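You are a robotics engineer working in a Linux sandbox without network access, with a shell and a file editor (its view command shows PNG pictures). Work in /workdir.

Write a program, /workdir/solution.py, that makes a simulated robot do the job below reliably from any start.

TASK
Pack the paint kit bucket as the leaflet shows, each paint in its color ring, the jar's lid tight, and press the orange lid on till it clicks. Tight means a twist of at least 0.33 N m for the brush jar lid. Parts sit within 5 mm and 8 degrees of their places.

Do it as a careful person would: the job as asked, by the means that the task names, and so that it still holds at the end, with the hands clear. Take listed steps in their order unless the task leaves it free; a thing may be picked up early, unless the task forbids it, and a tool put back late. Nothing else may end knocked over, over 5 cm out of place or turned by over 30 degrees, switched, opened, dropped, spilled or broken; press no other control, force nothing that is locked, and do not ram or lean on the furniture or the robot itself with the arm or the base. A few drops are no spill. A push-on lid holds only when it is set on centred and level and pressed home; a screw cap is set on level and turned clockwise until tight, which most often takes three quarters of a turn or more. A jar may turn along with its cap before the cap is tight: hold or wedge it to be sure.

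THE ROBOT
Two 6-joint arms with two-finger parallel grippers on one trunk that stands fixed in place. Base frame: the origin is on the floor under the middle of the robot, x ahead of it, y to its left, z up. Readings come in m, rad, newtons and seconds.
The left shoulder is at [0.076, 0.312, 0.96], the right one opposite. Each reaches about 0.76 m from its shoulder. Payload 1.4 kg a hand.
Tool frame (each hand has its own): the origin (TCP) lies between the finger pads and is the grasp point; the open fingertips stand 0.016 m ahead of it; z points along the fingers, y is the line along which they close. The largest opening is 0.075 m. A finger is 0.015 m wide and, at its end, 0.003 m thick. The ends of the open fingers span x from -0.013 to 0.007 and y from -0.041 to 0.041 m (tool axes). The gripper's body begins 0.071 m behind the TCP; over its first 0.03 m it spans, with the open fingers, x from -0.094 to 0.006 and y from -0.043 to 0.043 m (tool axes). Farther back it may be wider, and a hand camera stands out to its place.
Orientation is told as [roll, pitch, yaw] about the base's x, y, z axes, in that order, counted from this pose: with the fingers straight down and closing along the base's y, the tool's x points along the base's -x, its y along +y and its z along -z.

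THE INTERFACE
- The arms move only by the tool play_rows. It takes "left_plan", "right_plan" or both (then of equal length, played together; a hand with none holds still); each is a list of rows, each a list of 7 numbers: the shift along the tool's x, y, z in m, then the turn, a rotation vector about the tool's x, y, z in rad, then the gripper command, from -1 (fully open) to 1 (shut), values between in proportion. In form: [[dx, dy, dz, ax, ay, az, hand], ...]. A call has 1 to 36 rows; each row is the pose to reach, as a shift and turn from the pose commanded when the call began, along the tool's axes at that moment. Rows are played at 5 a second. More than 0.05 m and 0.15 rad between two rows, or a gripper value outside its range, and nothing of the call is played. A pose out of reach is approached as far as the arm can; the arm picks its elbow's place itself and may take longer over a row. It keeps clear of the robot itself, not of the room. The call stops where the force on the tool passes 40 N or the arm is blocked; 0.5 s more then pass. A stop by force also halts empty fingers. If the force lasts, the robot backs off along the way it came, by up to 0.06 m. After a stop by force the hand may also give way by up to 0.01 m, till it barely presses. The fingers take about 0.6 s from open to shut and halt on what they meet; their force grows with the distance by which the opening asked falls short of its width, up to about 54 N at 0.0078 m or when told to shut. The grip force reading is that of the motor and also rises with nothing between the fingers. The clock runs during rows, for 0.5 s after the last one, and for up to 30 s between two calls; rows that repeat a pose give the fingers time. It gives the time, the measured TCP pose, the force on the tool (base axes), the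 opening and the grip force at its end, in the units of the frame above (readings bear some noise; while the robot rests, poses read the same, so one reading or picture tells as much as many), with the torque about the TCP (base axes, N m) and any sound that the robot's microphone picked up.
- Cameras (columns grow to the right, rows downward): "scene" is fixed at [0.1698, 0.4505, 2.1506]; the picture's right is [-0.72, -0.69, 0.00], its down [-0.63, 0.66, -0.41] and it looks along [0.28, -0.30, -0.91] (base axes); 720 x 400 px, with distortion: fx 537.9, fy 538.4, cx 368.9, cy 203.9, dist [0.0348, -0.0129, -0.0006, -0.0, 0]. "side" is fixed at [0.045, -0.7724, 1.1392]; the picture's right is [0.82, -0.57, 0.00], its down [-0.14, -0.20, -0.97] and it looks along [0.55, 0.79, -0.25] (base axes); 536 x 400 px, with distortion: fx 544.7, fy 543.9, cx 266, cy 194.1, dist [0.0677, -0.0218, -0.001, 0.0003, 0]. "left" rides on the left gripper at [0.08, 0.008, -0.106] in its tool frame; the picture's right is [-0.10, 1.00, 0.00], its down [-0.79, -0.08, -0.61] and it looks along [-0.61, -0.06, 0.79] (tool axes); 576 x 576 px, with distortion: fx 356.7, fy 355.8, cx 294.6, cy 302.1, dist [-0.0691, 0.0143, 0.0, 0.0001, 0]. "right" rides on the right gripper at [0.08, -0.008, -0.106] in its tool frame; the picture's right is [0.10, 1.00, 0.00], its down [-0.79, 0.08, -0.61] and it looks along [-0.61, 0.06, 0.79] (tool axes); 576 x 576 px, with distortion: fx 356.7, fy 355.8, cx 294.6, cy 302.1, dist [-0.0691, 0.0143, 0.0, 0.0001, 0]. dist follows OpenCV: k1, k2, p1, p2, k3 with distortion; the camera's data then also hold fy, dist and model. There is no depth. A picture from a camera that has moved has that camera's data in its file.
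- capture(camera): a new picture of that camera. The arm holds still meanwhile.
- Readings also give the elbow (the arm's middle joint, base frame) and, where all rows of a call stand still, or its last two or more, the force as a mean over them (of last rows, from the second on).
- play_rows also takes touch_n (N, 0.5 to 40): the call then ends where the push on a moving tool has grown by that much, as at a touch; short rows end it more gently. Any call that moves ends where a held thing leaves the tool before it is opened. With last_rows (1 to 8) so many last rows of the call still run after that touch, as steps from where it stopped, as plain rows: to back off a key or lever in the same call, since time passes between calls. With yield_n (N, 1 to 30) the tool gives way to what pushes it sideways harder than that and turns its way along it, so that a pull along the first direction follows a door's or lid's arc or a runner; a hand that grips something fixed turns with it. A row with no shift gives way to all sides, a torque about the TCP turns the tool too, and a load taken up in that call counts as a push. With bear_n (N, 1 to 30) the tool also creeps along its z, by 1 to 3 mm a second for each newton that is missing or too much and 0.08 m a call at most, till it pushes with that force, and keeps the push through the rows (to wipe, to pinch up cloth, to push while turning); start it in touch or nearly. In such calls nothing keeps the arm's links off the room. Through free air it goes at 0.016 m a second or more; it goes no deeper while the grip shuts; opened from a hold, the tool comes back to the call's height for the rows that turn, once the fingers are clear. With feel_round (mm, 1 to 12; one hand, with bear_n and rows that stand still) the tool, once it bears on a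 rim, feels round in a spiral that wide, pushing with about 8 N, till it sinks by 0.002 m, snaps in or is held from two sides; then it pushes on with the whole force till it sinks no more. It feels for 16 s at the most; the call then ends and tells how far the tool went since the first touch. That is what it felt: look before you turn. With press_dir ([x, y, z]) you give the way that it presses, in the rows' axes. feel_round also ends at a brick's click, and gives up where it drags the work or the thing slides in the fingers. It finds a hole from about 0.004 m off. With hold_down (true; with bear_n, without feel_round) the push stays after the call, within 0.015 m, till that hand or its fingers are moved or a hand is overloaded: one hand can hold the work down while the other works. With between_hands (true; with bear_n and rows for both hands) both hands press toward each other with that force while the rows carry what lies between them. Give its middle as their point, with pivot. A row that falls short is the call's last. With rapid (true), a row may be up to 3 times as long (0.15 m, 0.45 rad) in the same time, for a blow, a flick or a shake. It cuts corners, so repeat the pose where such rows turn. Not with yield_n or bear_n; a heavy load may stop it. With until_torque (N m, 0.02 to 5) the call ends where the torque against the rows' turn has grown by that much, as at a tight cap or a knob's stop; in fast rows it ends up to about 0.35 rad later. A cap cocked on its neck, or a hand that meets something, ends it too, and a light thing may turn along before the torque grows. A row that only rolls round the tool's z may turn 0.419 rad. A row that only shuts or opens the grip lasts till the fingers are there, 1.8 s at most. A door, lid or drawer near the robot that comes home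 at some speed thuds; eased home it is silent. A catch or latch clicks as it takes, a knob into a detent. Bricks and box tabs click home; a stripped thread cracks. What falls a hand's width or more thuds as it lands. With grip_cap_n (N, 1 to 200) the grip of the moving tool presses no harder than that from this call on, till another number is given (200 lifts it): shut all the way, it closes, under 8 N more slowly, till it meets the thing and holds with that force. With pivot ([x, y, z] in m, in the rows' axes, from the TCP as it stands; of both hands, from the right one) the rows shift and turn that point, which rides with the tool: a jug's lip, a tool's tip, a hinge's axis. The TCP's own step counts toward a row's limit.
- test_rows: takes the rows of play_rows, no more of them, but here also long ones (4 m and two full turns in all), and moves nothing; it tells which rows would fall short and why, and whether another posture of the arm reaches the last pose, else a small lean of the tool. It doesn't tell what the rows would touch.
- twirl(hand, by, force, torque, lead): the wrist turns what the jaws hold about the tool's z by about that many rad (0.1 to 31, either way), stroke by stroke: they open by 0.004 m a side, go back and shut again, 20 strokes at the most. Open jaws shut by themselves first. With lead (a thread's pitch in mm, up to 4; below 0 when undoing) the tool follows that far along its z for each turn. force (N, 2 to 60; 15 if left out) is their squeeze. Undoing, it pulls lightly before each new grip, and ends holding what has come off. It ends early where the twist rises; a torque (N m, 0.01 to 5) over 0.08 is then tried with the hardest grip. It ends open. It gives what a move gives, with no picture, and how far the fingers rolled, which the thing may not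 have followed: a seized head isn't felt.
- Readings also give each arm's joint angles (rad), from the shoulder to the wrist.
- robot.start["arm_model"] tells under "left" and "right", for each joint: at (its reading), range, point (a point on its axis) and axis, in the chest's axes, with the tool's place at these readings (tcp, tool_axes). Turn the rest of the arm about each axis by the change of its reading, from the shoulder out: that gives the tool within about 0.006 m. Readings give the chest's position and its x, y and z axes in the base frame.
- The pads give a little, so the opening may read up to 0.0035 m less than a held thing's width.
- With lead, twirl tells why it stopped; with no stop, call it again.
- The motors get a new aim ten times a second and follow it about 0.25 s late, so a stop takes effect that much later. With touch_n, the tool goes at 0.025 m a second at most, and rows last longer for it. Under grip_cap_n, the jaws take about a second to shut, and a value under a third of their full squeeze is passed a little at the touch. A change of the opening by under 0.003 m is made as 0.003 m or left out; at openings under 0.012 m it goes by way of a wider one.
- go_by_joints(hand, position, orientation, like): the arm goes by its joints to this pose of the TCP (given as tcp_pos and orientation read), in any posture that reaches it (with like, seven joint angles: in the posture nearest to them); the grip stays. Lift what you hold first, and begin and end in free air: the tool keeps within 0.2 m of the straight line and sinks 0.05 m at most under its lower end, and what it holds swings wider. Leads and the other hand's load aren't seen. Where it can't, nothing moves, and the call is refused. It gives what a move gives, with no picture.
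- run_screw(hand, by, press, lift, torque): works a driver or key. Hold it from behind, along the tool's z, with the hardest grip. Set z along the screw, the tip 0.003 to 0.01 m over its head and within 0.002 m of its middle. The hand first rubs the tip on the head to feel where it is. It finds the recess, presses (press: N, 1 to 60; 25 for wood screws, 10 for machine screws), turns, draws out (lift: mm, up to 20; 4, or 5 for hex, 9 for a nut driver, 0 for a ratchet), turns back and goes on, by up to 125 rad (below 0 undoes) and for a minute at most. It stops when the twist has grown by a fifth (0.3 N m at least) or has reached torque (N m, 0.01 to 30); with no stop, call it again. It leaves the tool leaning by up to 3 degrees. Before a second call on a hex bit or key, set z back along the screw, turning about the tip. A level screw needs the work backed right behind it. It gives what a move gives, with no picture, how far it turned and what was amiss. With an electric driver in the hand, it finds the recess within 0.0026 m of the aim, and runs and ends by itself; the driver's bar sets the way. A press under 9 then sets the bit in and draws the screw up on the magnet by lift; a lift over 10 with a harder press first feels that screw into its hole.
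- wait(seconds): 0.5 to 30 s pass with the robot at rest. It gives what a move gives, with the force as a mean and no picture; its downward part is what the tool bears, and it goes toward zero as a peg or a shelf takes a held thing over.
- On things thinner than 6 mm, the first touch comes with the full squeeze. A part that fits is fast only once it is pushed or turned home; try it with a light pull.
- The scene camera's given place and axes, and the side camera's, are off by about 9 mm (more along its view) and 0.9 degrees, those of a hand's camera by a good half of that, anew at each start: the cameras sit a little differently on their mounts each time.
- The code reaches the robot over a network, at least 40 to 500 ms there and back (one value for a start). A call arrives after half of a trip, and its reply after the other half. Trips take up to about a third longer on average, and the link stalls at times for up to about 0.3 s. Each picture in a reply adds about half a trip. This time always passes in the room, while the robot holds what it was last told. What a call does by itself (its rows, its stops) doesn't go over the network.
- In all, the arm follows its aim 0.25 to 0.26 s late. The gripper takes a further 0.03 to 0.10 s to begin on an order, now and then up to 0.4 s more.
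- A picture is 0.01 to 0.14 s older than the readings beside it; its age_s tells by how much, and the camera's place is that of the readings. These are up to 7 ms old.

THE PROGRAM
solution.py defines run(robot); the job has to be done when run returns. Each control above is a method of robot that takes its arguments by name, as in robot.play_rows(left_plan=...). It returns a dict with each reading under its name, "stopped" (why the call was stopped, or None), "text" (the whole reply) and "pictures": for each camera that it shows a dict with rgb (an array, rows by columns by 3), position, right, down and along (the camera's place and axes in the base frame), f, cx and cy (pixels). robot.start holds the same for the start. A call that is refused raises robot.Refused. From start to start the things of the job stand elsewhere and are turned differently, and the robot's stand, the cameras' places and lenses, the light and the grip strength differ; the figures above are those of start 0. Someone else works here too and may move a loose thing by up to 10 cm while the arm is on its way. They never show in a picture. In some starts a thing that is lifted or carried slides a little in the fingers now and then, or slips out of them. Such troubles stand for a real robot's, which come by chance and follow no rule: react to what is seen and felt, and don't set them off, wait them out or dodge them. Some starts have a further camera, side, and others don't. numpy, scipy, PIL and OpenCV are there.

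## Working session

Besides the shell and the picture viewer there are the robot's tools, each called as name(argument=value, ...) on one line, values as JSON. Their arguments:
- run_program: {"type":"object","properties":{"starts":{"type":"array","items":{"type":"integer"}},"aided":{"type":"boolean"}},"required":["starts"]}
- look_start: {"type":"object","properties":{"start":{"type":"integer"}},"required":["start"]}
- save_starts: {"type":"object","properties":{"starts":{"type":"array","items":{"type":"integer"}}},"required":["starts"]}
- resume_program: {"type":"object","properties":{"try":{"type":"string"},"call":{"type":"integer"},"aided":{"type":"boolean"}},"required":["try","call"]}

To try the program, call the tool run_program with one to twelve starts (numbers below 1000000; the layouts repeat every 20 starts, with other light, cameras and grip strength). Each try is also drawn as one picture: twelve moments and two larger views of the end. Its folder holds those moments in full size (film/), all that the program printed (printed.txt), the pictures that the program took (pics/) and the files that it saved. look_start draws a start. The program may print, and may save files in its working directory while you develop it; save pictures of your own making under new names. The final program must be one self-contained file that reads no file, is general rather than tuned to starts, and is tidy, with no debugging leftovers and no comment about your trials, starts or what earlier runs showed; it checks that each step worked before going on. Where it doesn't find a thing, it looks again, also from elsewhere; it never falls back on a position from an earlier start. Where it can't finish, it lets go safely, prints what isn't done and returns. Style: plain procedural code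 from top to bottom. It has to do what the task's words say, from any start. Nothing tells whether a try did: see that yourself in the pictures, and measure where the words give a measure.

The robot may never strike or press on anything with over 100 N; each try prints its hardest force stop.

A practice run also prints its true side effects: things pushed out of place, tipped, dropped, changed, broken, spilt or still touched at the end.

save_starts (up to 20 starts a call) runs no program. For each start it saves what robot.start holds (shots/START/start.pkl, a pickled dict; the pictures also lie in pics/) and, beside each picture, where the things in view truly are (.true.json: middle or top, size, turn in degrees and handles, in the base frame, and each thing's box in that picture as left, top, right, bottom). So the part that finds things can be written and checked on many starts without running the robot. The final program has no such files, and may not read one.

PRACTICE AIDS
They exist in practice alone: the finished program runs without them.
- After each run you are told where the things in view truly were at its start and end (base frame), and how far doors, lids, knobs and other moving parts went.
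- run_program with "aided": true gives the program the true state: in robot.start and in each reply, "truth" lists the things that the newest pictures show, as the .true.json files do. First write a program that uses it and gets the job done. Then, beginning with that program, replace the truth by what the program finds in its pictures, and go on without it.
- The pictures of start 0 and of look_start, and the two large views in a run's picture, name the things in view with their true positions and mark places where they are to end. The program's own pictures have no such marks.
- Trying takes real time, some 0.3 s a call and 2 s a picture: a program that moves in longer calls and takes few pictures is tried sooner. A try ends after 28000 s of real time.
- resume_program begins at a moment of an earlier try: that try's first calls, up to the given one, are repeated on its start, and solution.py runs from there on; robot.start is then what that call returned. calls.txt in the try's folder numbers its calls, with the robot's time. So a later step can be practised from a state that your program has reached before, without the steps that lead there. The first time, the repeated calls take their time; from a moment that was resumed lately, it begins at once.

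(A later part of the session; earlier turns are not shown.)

```bash
cd /workdir && cat src/a_geom.py src/b_shapes.py
```

```text
"""Packs the paint kit bucket in the order of its leaflet.

Every thing is a small model of prisms. Each picture is matched to the models' edges, and one Kalman filter
keeps the poses of the things together with the errors of the arms and cameras. The world frame is the base
frame lowered or raised so that the mat lies at z = 0.
"""
from types import SimpleNamespace as Record

import cv2
import numpy as np
from scipy.spatial import KDTree
from scipy.spatial.transform import Rotation

MM = 0.001
DEG = np.pi / 180
X, Y, Z = np.eye(3)
HANDS = ("left", "right")


# ---------------------------------------------------------------- frames

def frame(p=(0, 0, 0), R=np.eye(3)):
    p, R = np.asarray(p, float), np.asarray(R)
    T = np.zeros(np.broadcast_shapes(p.shape[:-1], R.shape[:-2]) + (4, 4))
    T[..., :3, :3], T[..., :3, 3], T[..., 3, 3] = R, p, 1
    return T


def turn(v):
    """Rotation matrices of rotation vectors."""
    v = np.array(v, float)
    return Rotation.from_rotvec(v.reshape(-1, 3)).as_matrix().reshape(v.shape + (3,))


def spin(axis, angle):
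    return frame(R=turn(np.multiply.outer(angle, axis)))


def rotvec(R):
    return Rotation.from_matrix(R[..., :3, :3].reshape(-1, 3, 3)).as_rotvec().reshape(R.shape[:-2] + (3,))


def inv(T):
    return np.linalg.inv(T)


def apply(T, P):
    if T.ndim == 2:
        return np.asarray(P) @ T[:3, :3].T + T[:3, 3]
    return np.asarray(P) @ np.swapaxes(T[..., :3, :3], -1, -2) + T[..., None, :3, 3]


def nudged(T, d):
    """T shifted by d[:3] and turned about its own origin by d[3:], both in the outer axes."""
    return frame(T[..., :3, 3] + d[..., :3], turn(d[..., 3:]) @ T[..., :3, :3])


def gap(A, B):
    """The nudge that takes A to B."""
    return np.concatenate([B[..., :3, 3] - A[..., :3, 3], rotvec(B @ inv(A))], -1)


def raised(T, dz):
    return frame(np.multiply.outer(dz, Z)) @ T


def norm(v):
    return np.linalg.norm(v, axis=-1)


def unit(v):
    return v / np.maximum(norm(v), 1e-12)[..., None]


def wrap(a, period=2 * np.pi):
    return (a + period / 2) % period - period / 2


def yaw_of(T):
    return np.arctan2(T[1, 0] - T[0, 1], T[0, 0] + T[1, 1])


def tilt_of(T):
    return np.arccos(np.clip(T[2, 2], -1, 1))


def between(a, b, n):
    """n even steps from a to b, without a."""
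    return a + np.multiply.outer(np.arange(1, n + 1) / n, np.subtract(b, a))
# ---------------------------------------------------------------- the parts of the kit (sizes in mm)

GREY, WHITE, BLACK = (125, 125, 125), (190, 189, 187), (45, 45, 48)
WOOD, SLATE, ORANGE, TEAL = (175, 145, 105), (80, 88, 97), (200, 100, 52), (62, 139, 149)
PAINTS = dict(yellow=(180, 155, 52), orange=(195, 104, 45), red=(175, 56, 53),
              purple=(98, 66, 135), blue=(57, 92, 168), green=(62, 114, 69))
HOLES = dict(jar=(-36, -68, 22.3), varnish=(38, -68, 19.3),
             yellow=(-39, -23, 16.3), orange=(-39, 23, 16.3), red=(-39, 69, 16.3),
             purple=(39, -23, 16.3), blue=(39, 23, 16.3), green=(39, 69, 16.3))
SOFT, SQUASH = ("dauber 1", "dauber 2"), 0.357
LYING = frame((0, 0, 8 * MM), turn(-X * np.pi / 2))


def solid(colour, hx, hy, r, z0, z1, x=0, y=0, holes=(), T=np.eye(4), edges="tbs"):
    """An upright prism over a rounded rectangle. edges names its visible outlines: top, bottom, sides."""
    hx, hy, r, z0, z1, x, y = np.array([hx, hy, r, z0, z1, x, y]) * MM
    a = np.linspace(0, 2 * np.pi, 24, endpoint=False)
    n = np.c_[np.cos(a), np.sin(a), 0 * a]
    d = np.abs(n[:, 0]) * (hx - r) + np.abs(n[:, 1]) * (hy - r) + r + n[:, 0] * x + n[:, 1] * y
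    return Record(colour=np.array(colour, float), half=np.array([hx, hy]), r=r, z0=z0, z1=z1, mid=np.array([x, y]),
                  holes=holes, edges=edges, T=T, normals=np.r_[n, [Z, -Z]], offsets=np.r_[d, z1, -z0])


def disc(colour, r, z0, z1, x=0, y=0, **more):
    return solid(colour, r, r, r, z0, z1, x, y, **more)


def kit_shapes():
    """The solids of each thing, about the middle of its foot, with y along its length."""
    def bore(name, edges):
        x, y, r = HOLES[name]
        return disc((95, 75, 55), r, 4, 200, x, y, edges=edges)

    def well(edges):
        return solid(WHITE, 70, 100.5, 22, 4, 200, edges=edges)

    def mouth(edges):
        return disc((52, 64, 72), 17.6, 3, 200, edges=edges)

    shade = np.multiply(SLATE, 0.7)
    shapes = dict(
        mat=[solid(GREY, 191, 440.4, 0, -3, 0, edges="t")],
        lid=[solid(ORANGE, 84, 114, 35.5, 0, 14.6), solid(ORANGE, 7, 44.7, 3, 14.6, 39)],
        caddy=[solid(WOOD, 66, 96, 20.5, 0, 28.5, holes=[bore(n, "" if n in PAINTS else "t") for n in HOLES]),
               solid(WOOD, 5.1, 40, 3.2, 28.5, 84),
               *[disc(c, 21.5, 28.5, 28.9, *HOLES[n][:2], holes=[bore(n, "t")], edges="t") for n, c in PAINTS.items()]],
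        tray=[solid(SLATE, 74.5, 104.5, 27, 0, 12,
                    holes=[*[solid(shade, 15.6, 77.6, 0, 3, 200, x, edges="t") for x in (-46, 46)],
                           *[disc(shade, 17.7, 3, 200, 0, y, edges="t") for y in (-66, 66)]]),
              solid(SLATE, 4.4, 27.8, 1, 12, 34)],
        bucket=[solid(WHITE, 79.2, 109.7, 31, 92, 135.5, edges="ts",
                      holes=[solid(WHITE, 76.6, 107.1, 28.5, 98.5, 200, edges="t"), well("")]),
                solid(WHITE, 72, 102.5, 24, 0, 98.5, holes=[well("tb")], edges="bs")],
        cap=[disc(TEAL, 22.5, 0, 15, edges="bs"), disc(TEAL, 22, 15, 16, edges="t")])
    for k in "12":
        shapes["brush " + k] = [disc(WOOD, 7.9, -75.3, 25.5, T=LYING), solid(BLACK, 13, 8, 1, 25.5, 63, T=LYING, edges="bs"),
                                solid(BLACK, 13, 1.2, 1, 63, 75, T=LYING, edges="t")]
    for name in SOFT:
        shapes[name] = [disc((180, 164, 85), 16, 0, 12), disc(WOOD, 7, 12, 30)]
    for name, c in reversed(PAINTS.items()):
        shapes[name] = [disc(np.multiply(c, 0.7), 15, 0, 14.4, edges="bs"), disc(WHITE, 15, 14.4, 39.4),
                        disc(c, 15, 39.4, 56, edges="s"), disc(c, 13, 56, 82, edges="ts")]
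    shapes["varnish"] = [disc(WHITE, 18, 0, 12, edges="bs"), disc(BLACK, 18, 12, 15.2, edges="tb"),
                         disc(WHITE, 18, 15.2, 39, edges="s"), disc(BLACK, 18, 39, 43.3, edges="tb"),
                         disc(WHITE, 18, 43.3, 59, edges="s"), disc(WHITE, 16, 59, 61.5, edges=""), disc(BLACK, 16, 61.5, 82)]
    shapes["jar"] = [disc((88, 106, 116), 21, 0, 62, holes=[mouth("")], edges="bs"),
                     disc((135, 165, 190), 19.4, 62, 76, holes=[mouth("t")], edges="ts")]
    return shapes


def outline(s, step):
    """Points round a solid's cross-section, with their outward normals."""
    core = s.half - s.r
    P, N = [], []
    for k, corner in enumerate([(1, 1), (-1, 1), (-1, -1), (1, -1)]):
        if s.r > 2 * MM:
            m = max(1, round(s.r * np.pi / 2 / step))
            a = (k + (np.arange(m) + 0.5) / m) * np.pi / 2
            N.append(np.c_[np.cos(a), np.sin(a)])
            P.append(corner * core + s.r * N[-1])
        m = int(2 * core[k % 2] / step)
        n = np.array([np.cos((k + 1) * np.pi / 2), np.sin((k + 1) * np.pi / 2)])
        t = ((np.arange(m) + 0.5) / max(m, 1) * 2 - 1) * core[k % 2]
        N.append(np.tile(n, (m, 1)))
        P.append(n * s.half + t[:, None] * [-n[1], n[0]])
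    return np.concatenate(P) + s.mid, np.concatenate(N)


def skin_of(shape):
    """Points spread over a thing's sides."""
    P = []
    for s in shape:
        ring = outline(s, min(12 * MM, s.half.min()))[0] if s.z1 - s.z0 > MM else np.zeros((0, 2))
        for z in np.linspace(s.z0, s.z1, 2 + int((s.z1 - s.z0) / 0.03)):
            P.append(apply(s.T, np.c_[ring, np.full(len(ring), z)]))
    return np.concatenate(P)


def outside(s, x, y, z):
    """How far points lie outside a solid; negative inside."""
    u, v = np.abs(x - s.mid[0]) - (s.half[0] - s.r), np.abs(y - s.mid[1]) - (s.half[1] - s.r)
    side = np.sqrt(np.maximum(u, 0) ** 2 + np.maximum(v, 0) ** 2) + np.minimum(np.maximum(u, v), 0) - s.r
    ends = np.maximum(s.z0 - z, z - s.z1)
    d = np.sqrt(np.maximum(side, 0) ** 2 + np.maximum(ends, 0) ** 2) + np.minimum(np.maximum(side, ends), 0)
    for hole in s.holes:
        d = np.maximum(d, -outside(hole, x, y, z))
    return d


def room(things, P, far=0.04):
    """How far points P (..., 3) lie from the nearest of these things, up to far."""
    points = np.ascontiguousarray(P.reshape(-1, 3).T)
    d = np.full(points.shape[1], far)
    for t in things:
        skin = apply(t.T, t.skin)
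        low, high = skin.min(0) - far, skin.max(0) + far
        k = np.flatnonzero((points[1] > low[1]) & (points[1] < high[1]) & (points[2] < high[2]))
        k = k[(points[0, k] > low[0]) & (points[0, k] < high[0])]
        for s in t.shape if len(k) else ():
            T = inv(t.T @ s.T)
            d[k] = np.minimum(d[k], outside(s, *(T[:3, :3] @ points[:, k] + T[:3, 3:])))
    return d.reshape(P.shape[:-1])


def span(s, eye, D):
    """Where rays enter and leave a solid, and the normals that face them there."""
    slope = D @ s.normals.T
    t = (s.offsets - s.normals @ eye) / np.where(np.abs(slope) < 1e-9, 1e-9, slope)
    near, far = np.where(slope < 0, t, -9.0), np.where(slope < 0, 9.0, t)
    return near.max(1), far.min(1), s.normals[near.argmax(1)], -s.normals[far.argmin(1)]


def cast(things, eye, D):
    """Distance, expected colour and owner of what unit rays D from the eye meet first."""
    depth, owner = np.full(len(D), 9.0), np.full(len(D), -1)
    colour = np.tile([110.0, 135.0, 118.0] if any(t.name == "mat" for t in things) else np.array(GREY, float), (len(D), 1))
    for index, thing in enumerate(things):
        for s in thing.shape:
            T = inv(thing.T @ s.T)
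            origin, along = apply(T, eye), D @ T[:3, :3].T
            mid, size = np.r_[s.mid, (s.z0 + s.z1) / 2] - origin, norm(np.r_[s.half, (s.z1 - s.z0) / 2])
            k = np.flatnonzero((mid @ mid - (unit(along) @ mid) ** 2 < size ** 2) & (along @ mid > -size))
            if not len(k):
                continue
            t0, t1, n, _ = span(s, origin, along[k])
            c = np.tile(s.colour, (len(k), 1))
            for hole in s.holes:
                h0, h1, _, wall = span(hole, origin, along[k])
                m = (h0 <= t0 + 1e-6) & (h1 > t0)
                t0[m], n[m], c[m] = h1[m], wall[m], hole.colour
            m = (t0 < t1) & (t0 > 0) & (t0 < depth[k])
            light = 0.72 + 0.28 * (n[m] @ T[:3, 2])
            depth[k[m]], colour[k[m]], owner[k[m]] = t0[m], c[m] * light[:, None], index
    return depth, colour, owner


def edges_of(thing, eye, step):
    """Points and tangents, in the thing's own frame, of the edges that may show from the eye."""
    P, D = [], []
    for s in thing.shape:
        e = apply(inv(thing.T @ s.T), eye)[:2]
        points, tangents = [np.zeros((0, 3))], [np.zeros((0, 3))]
        for part in (s, *s.holes):
            p, n = outline(part, step)
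            for letter, z in (("t", min(part.z1, s.z1)), ("b", part.z0)):
                if letter in part.edges:
                    points.append(np.c_[p, np.full(len(p), z)])
                    tangents.append(np.c_[-n[:, 1], n[:, 0], np.zeros(len(p))])
            corners = np.array([(1, 1), (-1, 1), (-1, -1), (1, -1)]) * (part.half - part.r) + part.mid
            v, ahead = corners - e, np.arctan2(*(part.mid - e)[::-1])
            for side in (1, -1) if "s" in part.edges and norm(v).min() > part.r * 1.05 else ():
                a = wrap(np.arctan2(v[:, 1], v[:, 0]) - ahead) + side * np.arcsin(part.r / norm(v))
                i = np.argmax(side * a)
                q = corners[i] + side * part.r * np.array([-np.sin(a[i] + ahead), np.cos(a[i] + ahead)])
                m = max(1, int((part.z1 - part.z0) / step))
                points.append(np.c_[np.tile(q, (m, 1)), part.z0 + (np.arange(m) + 0.5) / m * (part.z1 - part.z0)])
                tangents.append(np.tile(Z, (m, 1)))
        P.append(apply(s.T, np.concatenate(points)))
        D.append(np.concatenate(tangents) @ s.T[:3, :3].T)
    return np.concatenate(P), np.concatenate(D)
```

```bash
cd /workdir && cat src/c_state.py src/e_move.py
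```

```text
# ---------------------------------------------------------------- the arms' model

JOINTS = [0, 1, 3, 4, 5, 6]
DOWN = frame(R=np.diag([-1.0, 1.0, -1.0]))
PLAY = np.array([7, 23, 15, 13, 12, 11]) * 1e-3
STIFFNESS = np.array([80, 80, 80, 10, 10, 10])
LEAST_BEND = 0.6


def new_arm(start, hand):
    model, chest = start["arm_model"][hand], np.array(start["chest position"])
    arm = Record(name=hand, zero=np.array(model["at"])[JOINTS], limits=np.array(model["range"])[JOINTS],
                 points=np.array(model["point"])[JOINTS] + chest, axes=unit(np.array(model["axis"])[JOINTS]),
                 tool=frame(model["tcp"] + chest, turn(rotvec(np.transpose(model["tool_axes"])))))
    arm.limits[2, 0] = LEAST_BEND
    arm.skews = np.cross(np.eye(3), arm.axes[:, None])
    arm.q, arm.aim = arm.zero.copy(), arm.zero.copy()
    arm.way, arm.side, arm.strain = np.zeros((3, 6))
    arm.opening, arm.grip, arm.holds, arm.mount_support = start[hand + "_opening"], -1.0, None, 0.0
    arm.watches = False
    picture = start["pictures"][hand]
    arm.given_mount = arm.mount = inv(tool_reading(start, hand)) @ camera_frame(picture)
    return arm


def tool_reading(reply, hand):
    return frame(reply[hand + "_tcp_pos"], Rotation.from_euler("xyz", reply[hand + "_orientation"]).as_matrix()) @ DOWN


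def chain(arm, q):
    """The tool's pose, and each joint's point and axis, for joint angles q (..., 6)."""
    R, t = np.tile(np.eye(3), q.shape[:-1] + (1, 1)), np.zeros(q.shape[:-1] + (3,))
    points, axes = [], []
    for j, K in enumerate(arm.skews):
        points.append(R @ arm.points[j] + t)
        axes.append(R @ arm.axes[j])
        a = (q[..., j] - arm.zero[j])[..., None, None]
        R = R @ (np.eye(3) + np.sin(a) * K + (1 - np.cos(a)) * K @ K)
        t = points[-1] - R @ arm.points[j]
    return frame(t, R) @ arm.tool, np.stack(points, -2), np.stack(axes, -2)


def solve(arm, goal, near=None):
    """Joint angles for tool poses as the motors read them, and their least distance from a joint's limit."""
    goal = goal.reshape(-1, 4, 4)
    if near is None:
        bearing = np.arctan2(*(goal[:, :2, 3] - arm.points[0, :2]).T[::-1])
        q = np.tile([0, 0.7, 1.0, 1.0, np.pi / 2, 0], (len(goal), 1))
        q[:, [0, 5]] = np.c_[bearing, wrap(bearing - np.arctan2(-goal[:, 0, 1], goal[:, 1, 1]))] * arm.axes[0, 2]
    else:
        q = near + np.zeros((len(goal), 6))
    for _ in range(16):
        T, points, axes = chain(arm, q)
        miss = gap(T, goal) * [1, 1, 1, 0.2, 0.2, 0.2]
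        if np.abs(miss).max() < 1e-6:
            break
        J = np.concatenate([np.cross(axes, T[:, None, :3, 3] - points), 0.2 * axes], -1)
        step = (J @ np.linalg.solve(np.swapaxes(J, 1, 2) @ J + 2e-5 * np.eye(6), miss[..., None]))[..., 0]
        q = q + step / np.maximum(1, np.abs(step).max(1) / 0.4)[:, None]
        q[:, 2] = np.maximum(q[:, 2], 0.2)
    margin = np.minimum(q - arm.limits[:, 0], arm.limits[:, 1] - q).min(1)
    return q, np.where(norm(miss) < MM, margin, -1)


def bends(arm, q, way):
    """What each joint's true angle depends on: a constant, the weight that it bears and the way it last turned."""
    T, points, axes = chain(arm, q)
    masses = [(points[..., 1, :] + points[..., 2, :]) / 2, (points[..., 2, :] + points[..., 3, :]) / 2,
              points[..., 4, :], points[..., 5, :], T[..., :3, :] @ [-0.04, 0, -0.09, 1]]
    torque = 0
    for k, (p, weight) in enumerate(zip(masses, (14, 10, 4.5, 3.5, 6.5))):
        torque = torque + (np.cross(p[..., None, :] - points, -weight * Z) * axes).sum(-1) * (np.arange(6) <= k + 1)
    return np.stack([np.ones_like(q), torque, way + 0 * q], -2)


# ---------------------------------------------------------------- what is known, and how well

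ON_MAT = np.array([1, 1, 0.04, 0.15, 0.15, 12])
IN_HAND = np.array([1.5, 0.3, 1.5, 8, 25, 8])
IN_SEAT = np.array([1.2, 1.2, 0.4, 12, 12, 24])
SHAKE = np.array([1, 1, 1, 4, 4, 4]) * 1e-3


def add_slot(w, spread, mean=0.0):
    """Appends unknowns to the filter and returns their indices."""
    slot = len(w.x) + np.arange(len(spread))
    w.x = np.r_[w.x, mean + np.zeros(len(spread))]
    w.P = np.pad(w.P, (0, len(spread)))
    w.P[slot, slot] = np.square(spread)
    return slot


def new_world(robot):
    start = robot.start
    w = Record(robot=robot, x=np.zeros(0), P=np.zeros((0, 0)), level=0.75, arms={}, cameras={}, things={},
               random=np.random.default_rng(0), reply=start, clicks=0, tight=False)
    w.base = add_slot(w, [0, 0, 0.04, 0.002, 0.002, 0])
    for hand in HANDS:
        arm = w.arms[hand] = new_arm(start, hand)
        arm.joint_slot = add_slot(w, np.array([[10, 15, 15, 35, 35, 35], [0, 2, 3, 10, 8, 8], [1.5, 1, 1, 2, 2, 2]]).ravel() * 1e-3,
                                  np.r_[np.zeros(12), -3, -0.7, -0.7, -2, -2.5, -2.5] * 1e-3)
        arm.slots = [add_slot(w, [0.003] * 3 + [0.006] * 3) for _ in range(2)] + [add_slot(w, SHAKE)]
    for name, picture in start["pictures"].items():
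        if name not in HANDS:
            w.cameras[name] = Record(local=camera_frame(picture), slot=add_slot(w, [0.012] * 3 + [0.016] * 3))
    for name, shape in kit_shapes().items():
        skin = skin_of(shape)
        w.things[name] = Record(name=name, shape=shape, skin=skin, low=skin.min(0), high=skin.max(0), parent=None,
                                local=np.eye(4), T=np.eye(4), slot=add_slot(w, np.zeros(6)), known=False, doubted=False)
    refresh(w, w.x)
    return w


def follow(node, local, slot, x):
    """A frame that rides on another: its pose, and how its twist depends on the unknowns."""
    T, G = node[0] @ nudged(local, x[slot]), node[1].copy()
    R = node[0][:3, :3]
    G[:3, slot[:3]] += R
    G[3:, slot[3:]] += R
    G[:3, slot[3:]] += np.cross(T[:3, 3], R.T).T
    return T, G


def node_of(w, name, x):
    """Pose and twist dependence of the world (None), the base, a hand, a fixed camera or a thing."""
    if name is None:
        return np.eye(4), np.zeros((6, len(x)))
    if name == "base":
        return follow(node_of(w, None, x), frame(-w.level * Z), w.base, x)
    if name in w.cameras:
        return follow(node_of(w, "base", x), w.cameras[name].local, w.cameras[name].slot, x)
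    if name in w.things:
        thing = w.things[name]
        return follow(node_of(w, thing.parent, x), thing.local, thing.slot, x)
    arm, base = w.arms[name], node_of(w, "base", x)
    factors = bends(arm, arm.q, arm.way)
    T, points, axes = chain(arm, arm.q + (factors * x[arm.joint_slot].reshape(3, 6)).sum(0))
    node = follow(base, T, arm.slots[0], x)
    node[1][:, arm.joint_slot] += np.tile(np.c_[np.cross(apply(base[0], points), axes), axes].T, 3) * factors.ravel()
    for slot in arm.slots[1:]:
        node = follow(node, np.eye(4), slot, x)
    return node


def refresh(w, x):
    """Brings the poses of the hands and things in line with the unknowns x."""
    for name, item in (*w.arms.items(), *w.things.items()):
        item.T, item.G = node_of(w, name, x)


def true_tool(w, arm, q):
    """Where the tool truly is at the readings q (..., 6)."""
    q = q + (bends(arm, q, arm.way) * w.x[arm.joint_slot].reshape(3, 6)).sum(-2)
    inner = nudged(np.eye(4), w.x[arm.slots[1]]) @ nudged(np.eye(4), w.x[arm.slots[2]])
    return node_of(w, "base", w.x)[0] @ nudged(chain(arm, q)[0], w.x[arm.slots[0]]) @ inner


def reach(w, arm, T, near=None):
    """The readings at which the tool truly is at the poses T, and their margin to the joints' limits."""
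    inner = nudged(np.eye(4), w.x[arm.slots[1]]) @ nudged(np.eye(4), w.x[arm.slots[2]])
    q, margin = solve(arm, nudged(inv(node_of(w, "base", w.x)[0]) @ T @ inv(inner), -w.x[arm.slots[0]]), near)
    error, reading = w.x[arm.joint_slot].reshape(3, 6), q
    for _ in range(2):
        reading = q - (bends(arm, reading, arm.way) * error).sum(-2)
    return reading, np.minimum(margin, np.minimum(reading - arm.limits[:, 0], arm.limits[:, 1] - reading).min(1))


def loosen(w, slot, spread):
    w.P[slot, slot] += np.square(spread)


def put(w, name, parent, T, spread):
    """Takes a thing to be at T, give or take spread (mm, mrad; in the parent's axes), riding on the parent."""
    thing = w.things[name]
    thing.parent, thing.local = parent, inv(node_of(w, parent, w.x)[0]) @ T
    thing.known, thing.doubted = True, False
    w.x[thing.slot], w.P[thing.slot, :], w.P[:, thing.slot] = 0, 0, 0
    loosen(w, thing.slot, np.multiply(spread, 1e-3))
    refresh(w, w.x)
    if name in SOFT:
        squash(thing)


def squash(thing):
    """Makes a soft thing's shape narrower between the pads if it is held, and round again if not."""
    across = thing.local[1, :3] * (thing.parent in HANDS)
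    for s in thing.shape:
        s.T = frame(R=np.eye(3) - SQUASH * np.outer(across, across))


def touches(w, name, parent, height):
    """Takes in that a thing's foot is at this height in the frame of the parent, as felt."""
    T, G = node_of(w, parent, w.x)
    foot, twist = w.things[name].T[:3, 3], w.things[name].G - G
    J = np.r_[Z, np.cross(foot, Z)] @ twist
    gain = w.P @ J / (J @ w.P @ J + MM ** 2)
    w.x, w.P = w.x + gain * (height - apply(inv(T), foot)[2]), w.P - np.outer(gain, J @ w.P)
    refresh(w, w.x)


def known(w, but=()):
    return [t for t in w.things.values() if t.known and t.name not in but]


def family(w, name):
    """A thing and all that rides on it."""
    return [name] + [n for t in w.things.values() if t.parent == name for n in family(w, t.name)]


def bearer(w, name):
    """The held thing that a thing rides on, or else the thing itself."""
    return next((arm.holds for arm in w.arms.values() if arm.holds and name in family(w, arm.holds)), name)


def posed(w, name, T):
    """A copy of a thing at another pose."""
    return Record(**{**vars(w.things[name]), "T": T})


def whole(w, name):
    """A copy of a thing that includes all that rides on it."""
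    copy = posed(w, name, w.things[name].T)
    copy.shape = [Record(**{**vars(s), "T": inv(copy.T) @ w.things[n].T @ s.T}) for n in family(w, name) for s in w.things[n].shape]
    return copy
# ---------------------------------------------------------------- moving the arms

SHOULDER = np.eye(6)[1]
RUN_UPS = np.array(np.meshgrid([1, -1], [0], *[[1, -1]] * 4)).reshape(6, -1).T


def heed(w, reply):
    """Takes in the readings of a reply."""
    w.reply = reply
    w.clicks += any(line.startswith("heard") and ("snap" in line or "click" in line) for line in reply["text"].splitlines())
    for hand, arm in w.arms.items():
        q = solve(arm, tool_reading(reply, hand), np.array(reply[hand + "_joint angles"])[JOINTS])[0][0]
        keep, shake = np.exp(-norm(q - arm.q) / 0.6), arm.slots[2]
        w.x[shake] *= keep
        w.P[shake, :] *= keep
        w.P[:, shake] *= keep
        loosen(w, shake, SHAKE * np.sqrt(1 - keep ** 2))
        arm.way = np.clip(arm.way + (q - arm.q) / 0.003, -1, 1)
        arm.q, arm.opening = q, reply[hand + "_opening"]
    refresh(w, w.x)


def rows_for(arm, aims):
    steps = inv(chain(arm, arm.aim)[0]) @ chain(arm, np.array(aims))[0]
    return np.c_[steps[:, :3, 3], rotvec(steps), np.full(len(steps), arm.grip)].tolist()


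def play(w, arm, aims, **options):
    """Plays joint aims as rows. Returns whether all of them were played."""
    reply = w.robot.play_rows(**{arm.name + "_plan": rows_for(arm, aims)}, **options)
    heed(w, reply)
    whole = not reply["stopped"] and "out of reach" not in reply["text"]
    arm.aim, arm.strain = (aims[-1], arm.strain) if whole else (arm.q + arm.side * PLAY, np.zeros(6))
    for each in w.arms.values() if "now the measured one" in reply["text"] else ():
        each.aim, each.side, each.strain = each.q, np.zeros(6), np.zeros(6)
    return whole


def strain_for(arm, q, push):
    """How far the aim has to lie beyond the soft joints for the tool to push down with this force."""
    T, points, axes = chain(arm, q)
    return np.cross(axes, T[:3, 3] - points) @ (-push * Z) / STIFFNESS


def travel(w, arm, path, pace=1.0, rest=2, push=0.0):
    """Goes through a list of joint readings. The aim runs ahead of each moving joint by the play that friction gives it."""
    corners, q, moved = [arm.aim], arm.q, 0
    arm.side = np.where(SHOULDER, np.clip((arm.aim - arm.q - arm.strain) / PLAY, -1, 1), arm.side)
    for target in path:
        step = np.where(np.abs(target - q) > 7e-4, target - q, 0)
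        side, strain = np.sign(step), strain_for(arm, target, push)
        corners.append(corners[-1] + (side - arm.side) * PLAY)
        corners.append(corners[-1] + step + strain - arm.strain)
        q, arm.side, arm.strain, moved = q + step, side, strain, moved + np.abs(step)
    line = np.concatenate([[corners[0]], *[between(a, b, 8) for a, b in zip(corners, corners[1:])]])
    T = chain(arm, line)[0]
    strides = gap(T[:-1], T[1:])
    effort = np.maximum(norm(strides[:, :3]) / 0.04, norm(strides[:, 3:]) / 0.12)
    slack = np.arange(len(effort)) // 8 % 2 == 0
    clock = np.r_[0, np.cumsum(effort / np.where(slack, 1, pace) + 1e-9)]
    ticks = np.r_[between(0, clock[-1] - min(0.35, 0.3 * clock[-1]), int(np.ceil(clock[-1]))), [clock[-1]] * rest, clock[-1]]
    aims = np.clip(np.stack([np.interp(ticks, clock, column) for column in line.T], 1), *(arm.limits + [-0.08, -0.02]).T)
    whole = all(play(w, arm, aims[k:k + 36]) for k in range(0, len(aims), 36))
    if whole:
        arm.way = np.where((moved > 0.02) & (arm.side != 0), arm.side, arm.way)
        refresh(w, w.x)
    return whole


def ease(w, arm):
    """Lets the aim sink back to where the arm is, so that it neither bears nor presses."""
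    arm.side, arm.strain = np.zeros((2, 6))
    play(w, arm, between(arm.aim, arm.q, 1 + int(np.abs(arm.aim - arm.q).sum() / 0.06)))


def set_fingers(w, arm, opening):
    arm.grip = float(np.clip(1 - opening / 0.0375, -1, 1))
    play(w, arm, [arm.aim] * 3)


def miss_of(arm, T, point):
    """The shift of a point of the tool, and the turn, that are missing to the pose T."""
    return np.r_[apply(T, point) - apply(arm.T, point), rotvec(T @ inv(arm.T))]


def off_line(miss, slant):
    """How bad a miss is for a tool that is going to come down along a slant."""
    return norm((miss - miss[2] * np.multiply(slant, [1, 1, 0, 1, 1, 1])) * [1, 1, 0.22, 0.035, 0.035, 0.035])


def home_in(w, arm, T, point=np.zeros(3), within=MM, slant=0):
    """Brings the tool to a nearby pose by the readings, caring most for one of its points. Returns the miss there.

    The joints stick on short moves, so the tool comes down on the pose with a run-up in each joint but the stiffest.
    """
    for _ in range(3):
        miss = miss_of(arm, T, point)
        if off_line(miss, slant) < within:
            break
        tool, points, axes = chain(arm, arm.q)
        J = np.c_[np.cross(axes, apply(tool, point) - points), 0.08 * axes] * np.abs(RUN_UPS[:1].T)
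        steer = np.linalg.solve(J @ J.T + 0.008 ** 2 * np.eye(6), J * [1, 1, 1, 0.08, 0.08, 0.08])
        target, sinking = arm.q + steer @ miss, -0.012 * steer[:, 2]
        if norm(miss * [1, 1, 0.7, 0.3, 0.3, 0.3]) > 0.009:
            target, margin = (a[0] for a in reach(w, arm, T, arm.q))
            if margin < 0.02:
                break
        runs = np.where(np.abs(sinking) > 0.015, sinking, 0.015 * RUN_UPS)
        run = runs[(norm((runs - sinking) @ J[:, :3]) + 0.5 * MM * (np.sign(runs) != arm.side).sum(1)).argmin()]
        target = target - np.abs(RUN_UPS[0]) * (np.sign(run) - arm.way) * w.x[arm.joint_slot[12:]]
        travel(w, arm, [target - run, target], 0.15)
    return miss_of(arm, T, point)


# ---------------------------------------------------------------- keeping clear

def gripper(arm, opening):
    """Points on the hand in its tool frame, each with the room that it needs."""
    ribs = np.array([[(6.5, 0, 15), (7.5, 0, -15), (8, 1, -31), (8, 2, -55), (8, 3, -70)],
                     [(6.5, 2.5, 15), (8, 7, -15), (8, 13, -31), (8.5, 22, -55), (8.5, 24, -70)],
                     [(-6, 0, 15), (-29, 0, -15), (-45, 1, -31), (-94, 3, -54), (-94, 3, -70)],
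                     [(-6, 2.5, 15), (-29, 5, -15), (-45, 10, -31), (-94, 20, -54), (-94, 20, -70)]]) * MM
    faces = np.concatenate(between(ribs[:2], ribs[2:], 4)[:3])
    finger = np.concatenate([between(a, b, int(norm(b - a) / pitch) + 1) for lines, pitch in ((ribs, 4 * MM), (faces, 12 * MM))
                             for line in lines for a, b in zip(line, line[1:])] + [ribs[:, 0]])
    corners = np.array([(6, 45, -71), (-94, 45, -71), (-94, -45, -71), (6, -45, -71), (6, 45, -71)]) * MM
    body = np.concatenate([between(a, b, 14) for a, b in zip(corners, corners[1:])] + [between(corners[0], corners[2], 6)])
    balls = np.r_[between((-44 * MM, 0, -0.08), (-44 * MM, 0, -0.26), 6), between((0, 0, -0.14), arm.given_mount[:3, 3], 5)]
    P = np.concatenate([*on_fingers(finger, opening), body, balls])
    needs = np.r_[np.where(P[:-11, 2] > 8 * MM, -4, 0), [38] * 6, [8] * 4, 18] * MM
    return P, needs


def clearance(arm, T, opening, things, load=None, far=0.012):
    """The least room that the hand, with the points of a load, has among things at each of the poses T, up to far."""
    P, needs = gripper(arm, opening)
    if load is not None:
        P, needs = np.r_[P, load], np.r_[needs, np.zeros(len(load))]
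    P = apply(T, P)
    standing, bulky = [t for t in things if t.name != "mat"], needs > 0
    space = np.empty(P.shape[:-1])
    space[..., bulky], space[..., ~bulky] = room(standing, P[..., bulky, :], 0.065), room(standing, P[..., ~bulky, :], far)
    return ((np.minimum(space, P[..., 2]) if len(standing) < len(things) else space) - needs).min(-1, initial=far)


def tip_point(w, arm):
    """The point of the tool that matters most: the foot of what it holds, else the grasp point."""
    return apply(inv(arm.T), w.things[arm.holds].T[:3, 3]) if arm.holds else np.zeros(3)


def column(w, arm, T, lifts, near):
    """Joint readings for the pose T raised by each lift, leaning forward no more than the arm needs; None where it can't."""
    pivot = apply(T, tip_point(w, arm))
    across = np.cross(unit(np.r_[pivot[:2] - arm.points[0, :2], 0]), Z)
    leans = frame(pivot) @ spin(across, np.arange(0, 42, 3) * DEG) @ frame(-pivot) @ T
    q, margin = reach(w, arm, np.stack([raised(leans, dz) for dz in lifts]), near)
    good = margin.reshape(len(lifts), -1) > 0.05
    return [row[fine.argmax()] if fine.any() else None for row, fine in zip(q.reshape(len(lifts), -1, 6), good)]


def droop(thing):
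    """How far an end of a held thing may sink if it swivels in the fingers. The bucket is carried low all the same."""
    return 0.25 * thing.high[1] * (thing.name != "bucket")


def load_of(w, arm):
    """Points of what a hand holds, in its tool frame: as it hangs, and as it may droop."""
    thing = w.things[arm.holds]
    return apply(inv(arm.T) @ raised(thing.T, np.array([0, -droop(thing)])), thing.skin[::3]).reshape(-1, 3)


def go_over(w, arm, T):
    """Takes the tool up, across and down to the pose T, as low as is safe. Returns whether it got there."""
    goal, arm.watches = column(w, arm, T, [0], None)[0], False
    if goal is None:
        return False
    things, load = known(w, family(w, arm.name)), load_of(w, arm) if arm.holds else None
    heights = np.arange(min(arm.T[2, 3], T[2, 3]), 0.34, 0.02)
    up = column(w, arm, arm.T, np.maximum(heights - arm.T[2, 3], 0), arm.q)
    down = column(w, arm, T, np.maximum(heights - T[2, 3], 0), goal)
    ways = [k for k in range(len(heights)) if up[k] is not None and down[k] is not None]
    if not ways:
        return False
    opening = arm.opening if arm.holds else max(arm.opening, 0.0375 * (1 - arm.grip))
    rooms = [clearance(arm, true_tool(w, arm, between(up[k], down[k], 24)), opening, things, load, 0.025).min() for k in ways]
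    top = ways[np.argmax(np.array(rooms) - 1e-5 * np.arange(len(ways)))]
    pace = 0.7 if arm.holds else 1.0
    rising = [up[k] for k in ways if k <= top and heights[k] > arm.T[2, 3] + 5 * MM]
    sinking = [down[k] for k in ways[::-1] if k < top and heights[k] > T[2, 3] + 5 * MM] + [goal]
    if rising and not travel(w, arm, rising, pace, rest=0):
        return False
    if heights[top] < T[2, 3] + 5 * MM:
        return travel(w, arm, [goal], pace)
    return travel(w, arm, [down[top]], pace, rest=0) and travel(w, arm, sinking, 0.6 * pace)


def pointing(position, bearing, lean):
    """The tool's pose at a position, its fingers leaning from straight down toward a bearing."""
    return frame(position) @ spin(Z, bearing) @ spin(-Y, lean) @ DOWN


def park(w, arm):
    """Takes an arm out of the way, to its own side."""
    side = np.sign(arm.points[0, 1])
    T = pointing(np.r_[arm.points[0, :2] + [0.21, 0.19 * side], 0.25], 0.5 * side, 0)
    if norm(arm.T[:3, 3] - T[:3, 3]) > 0.07:
        go_over(w, arm, T)


def other_arm(w, arm):
    return next(other for other in w.arms.values() if other is not arm)


def make_way(w, arm):
    park(w, other_arm(w, arm))
```

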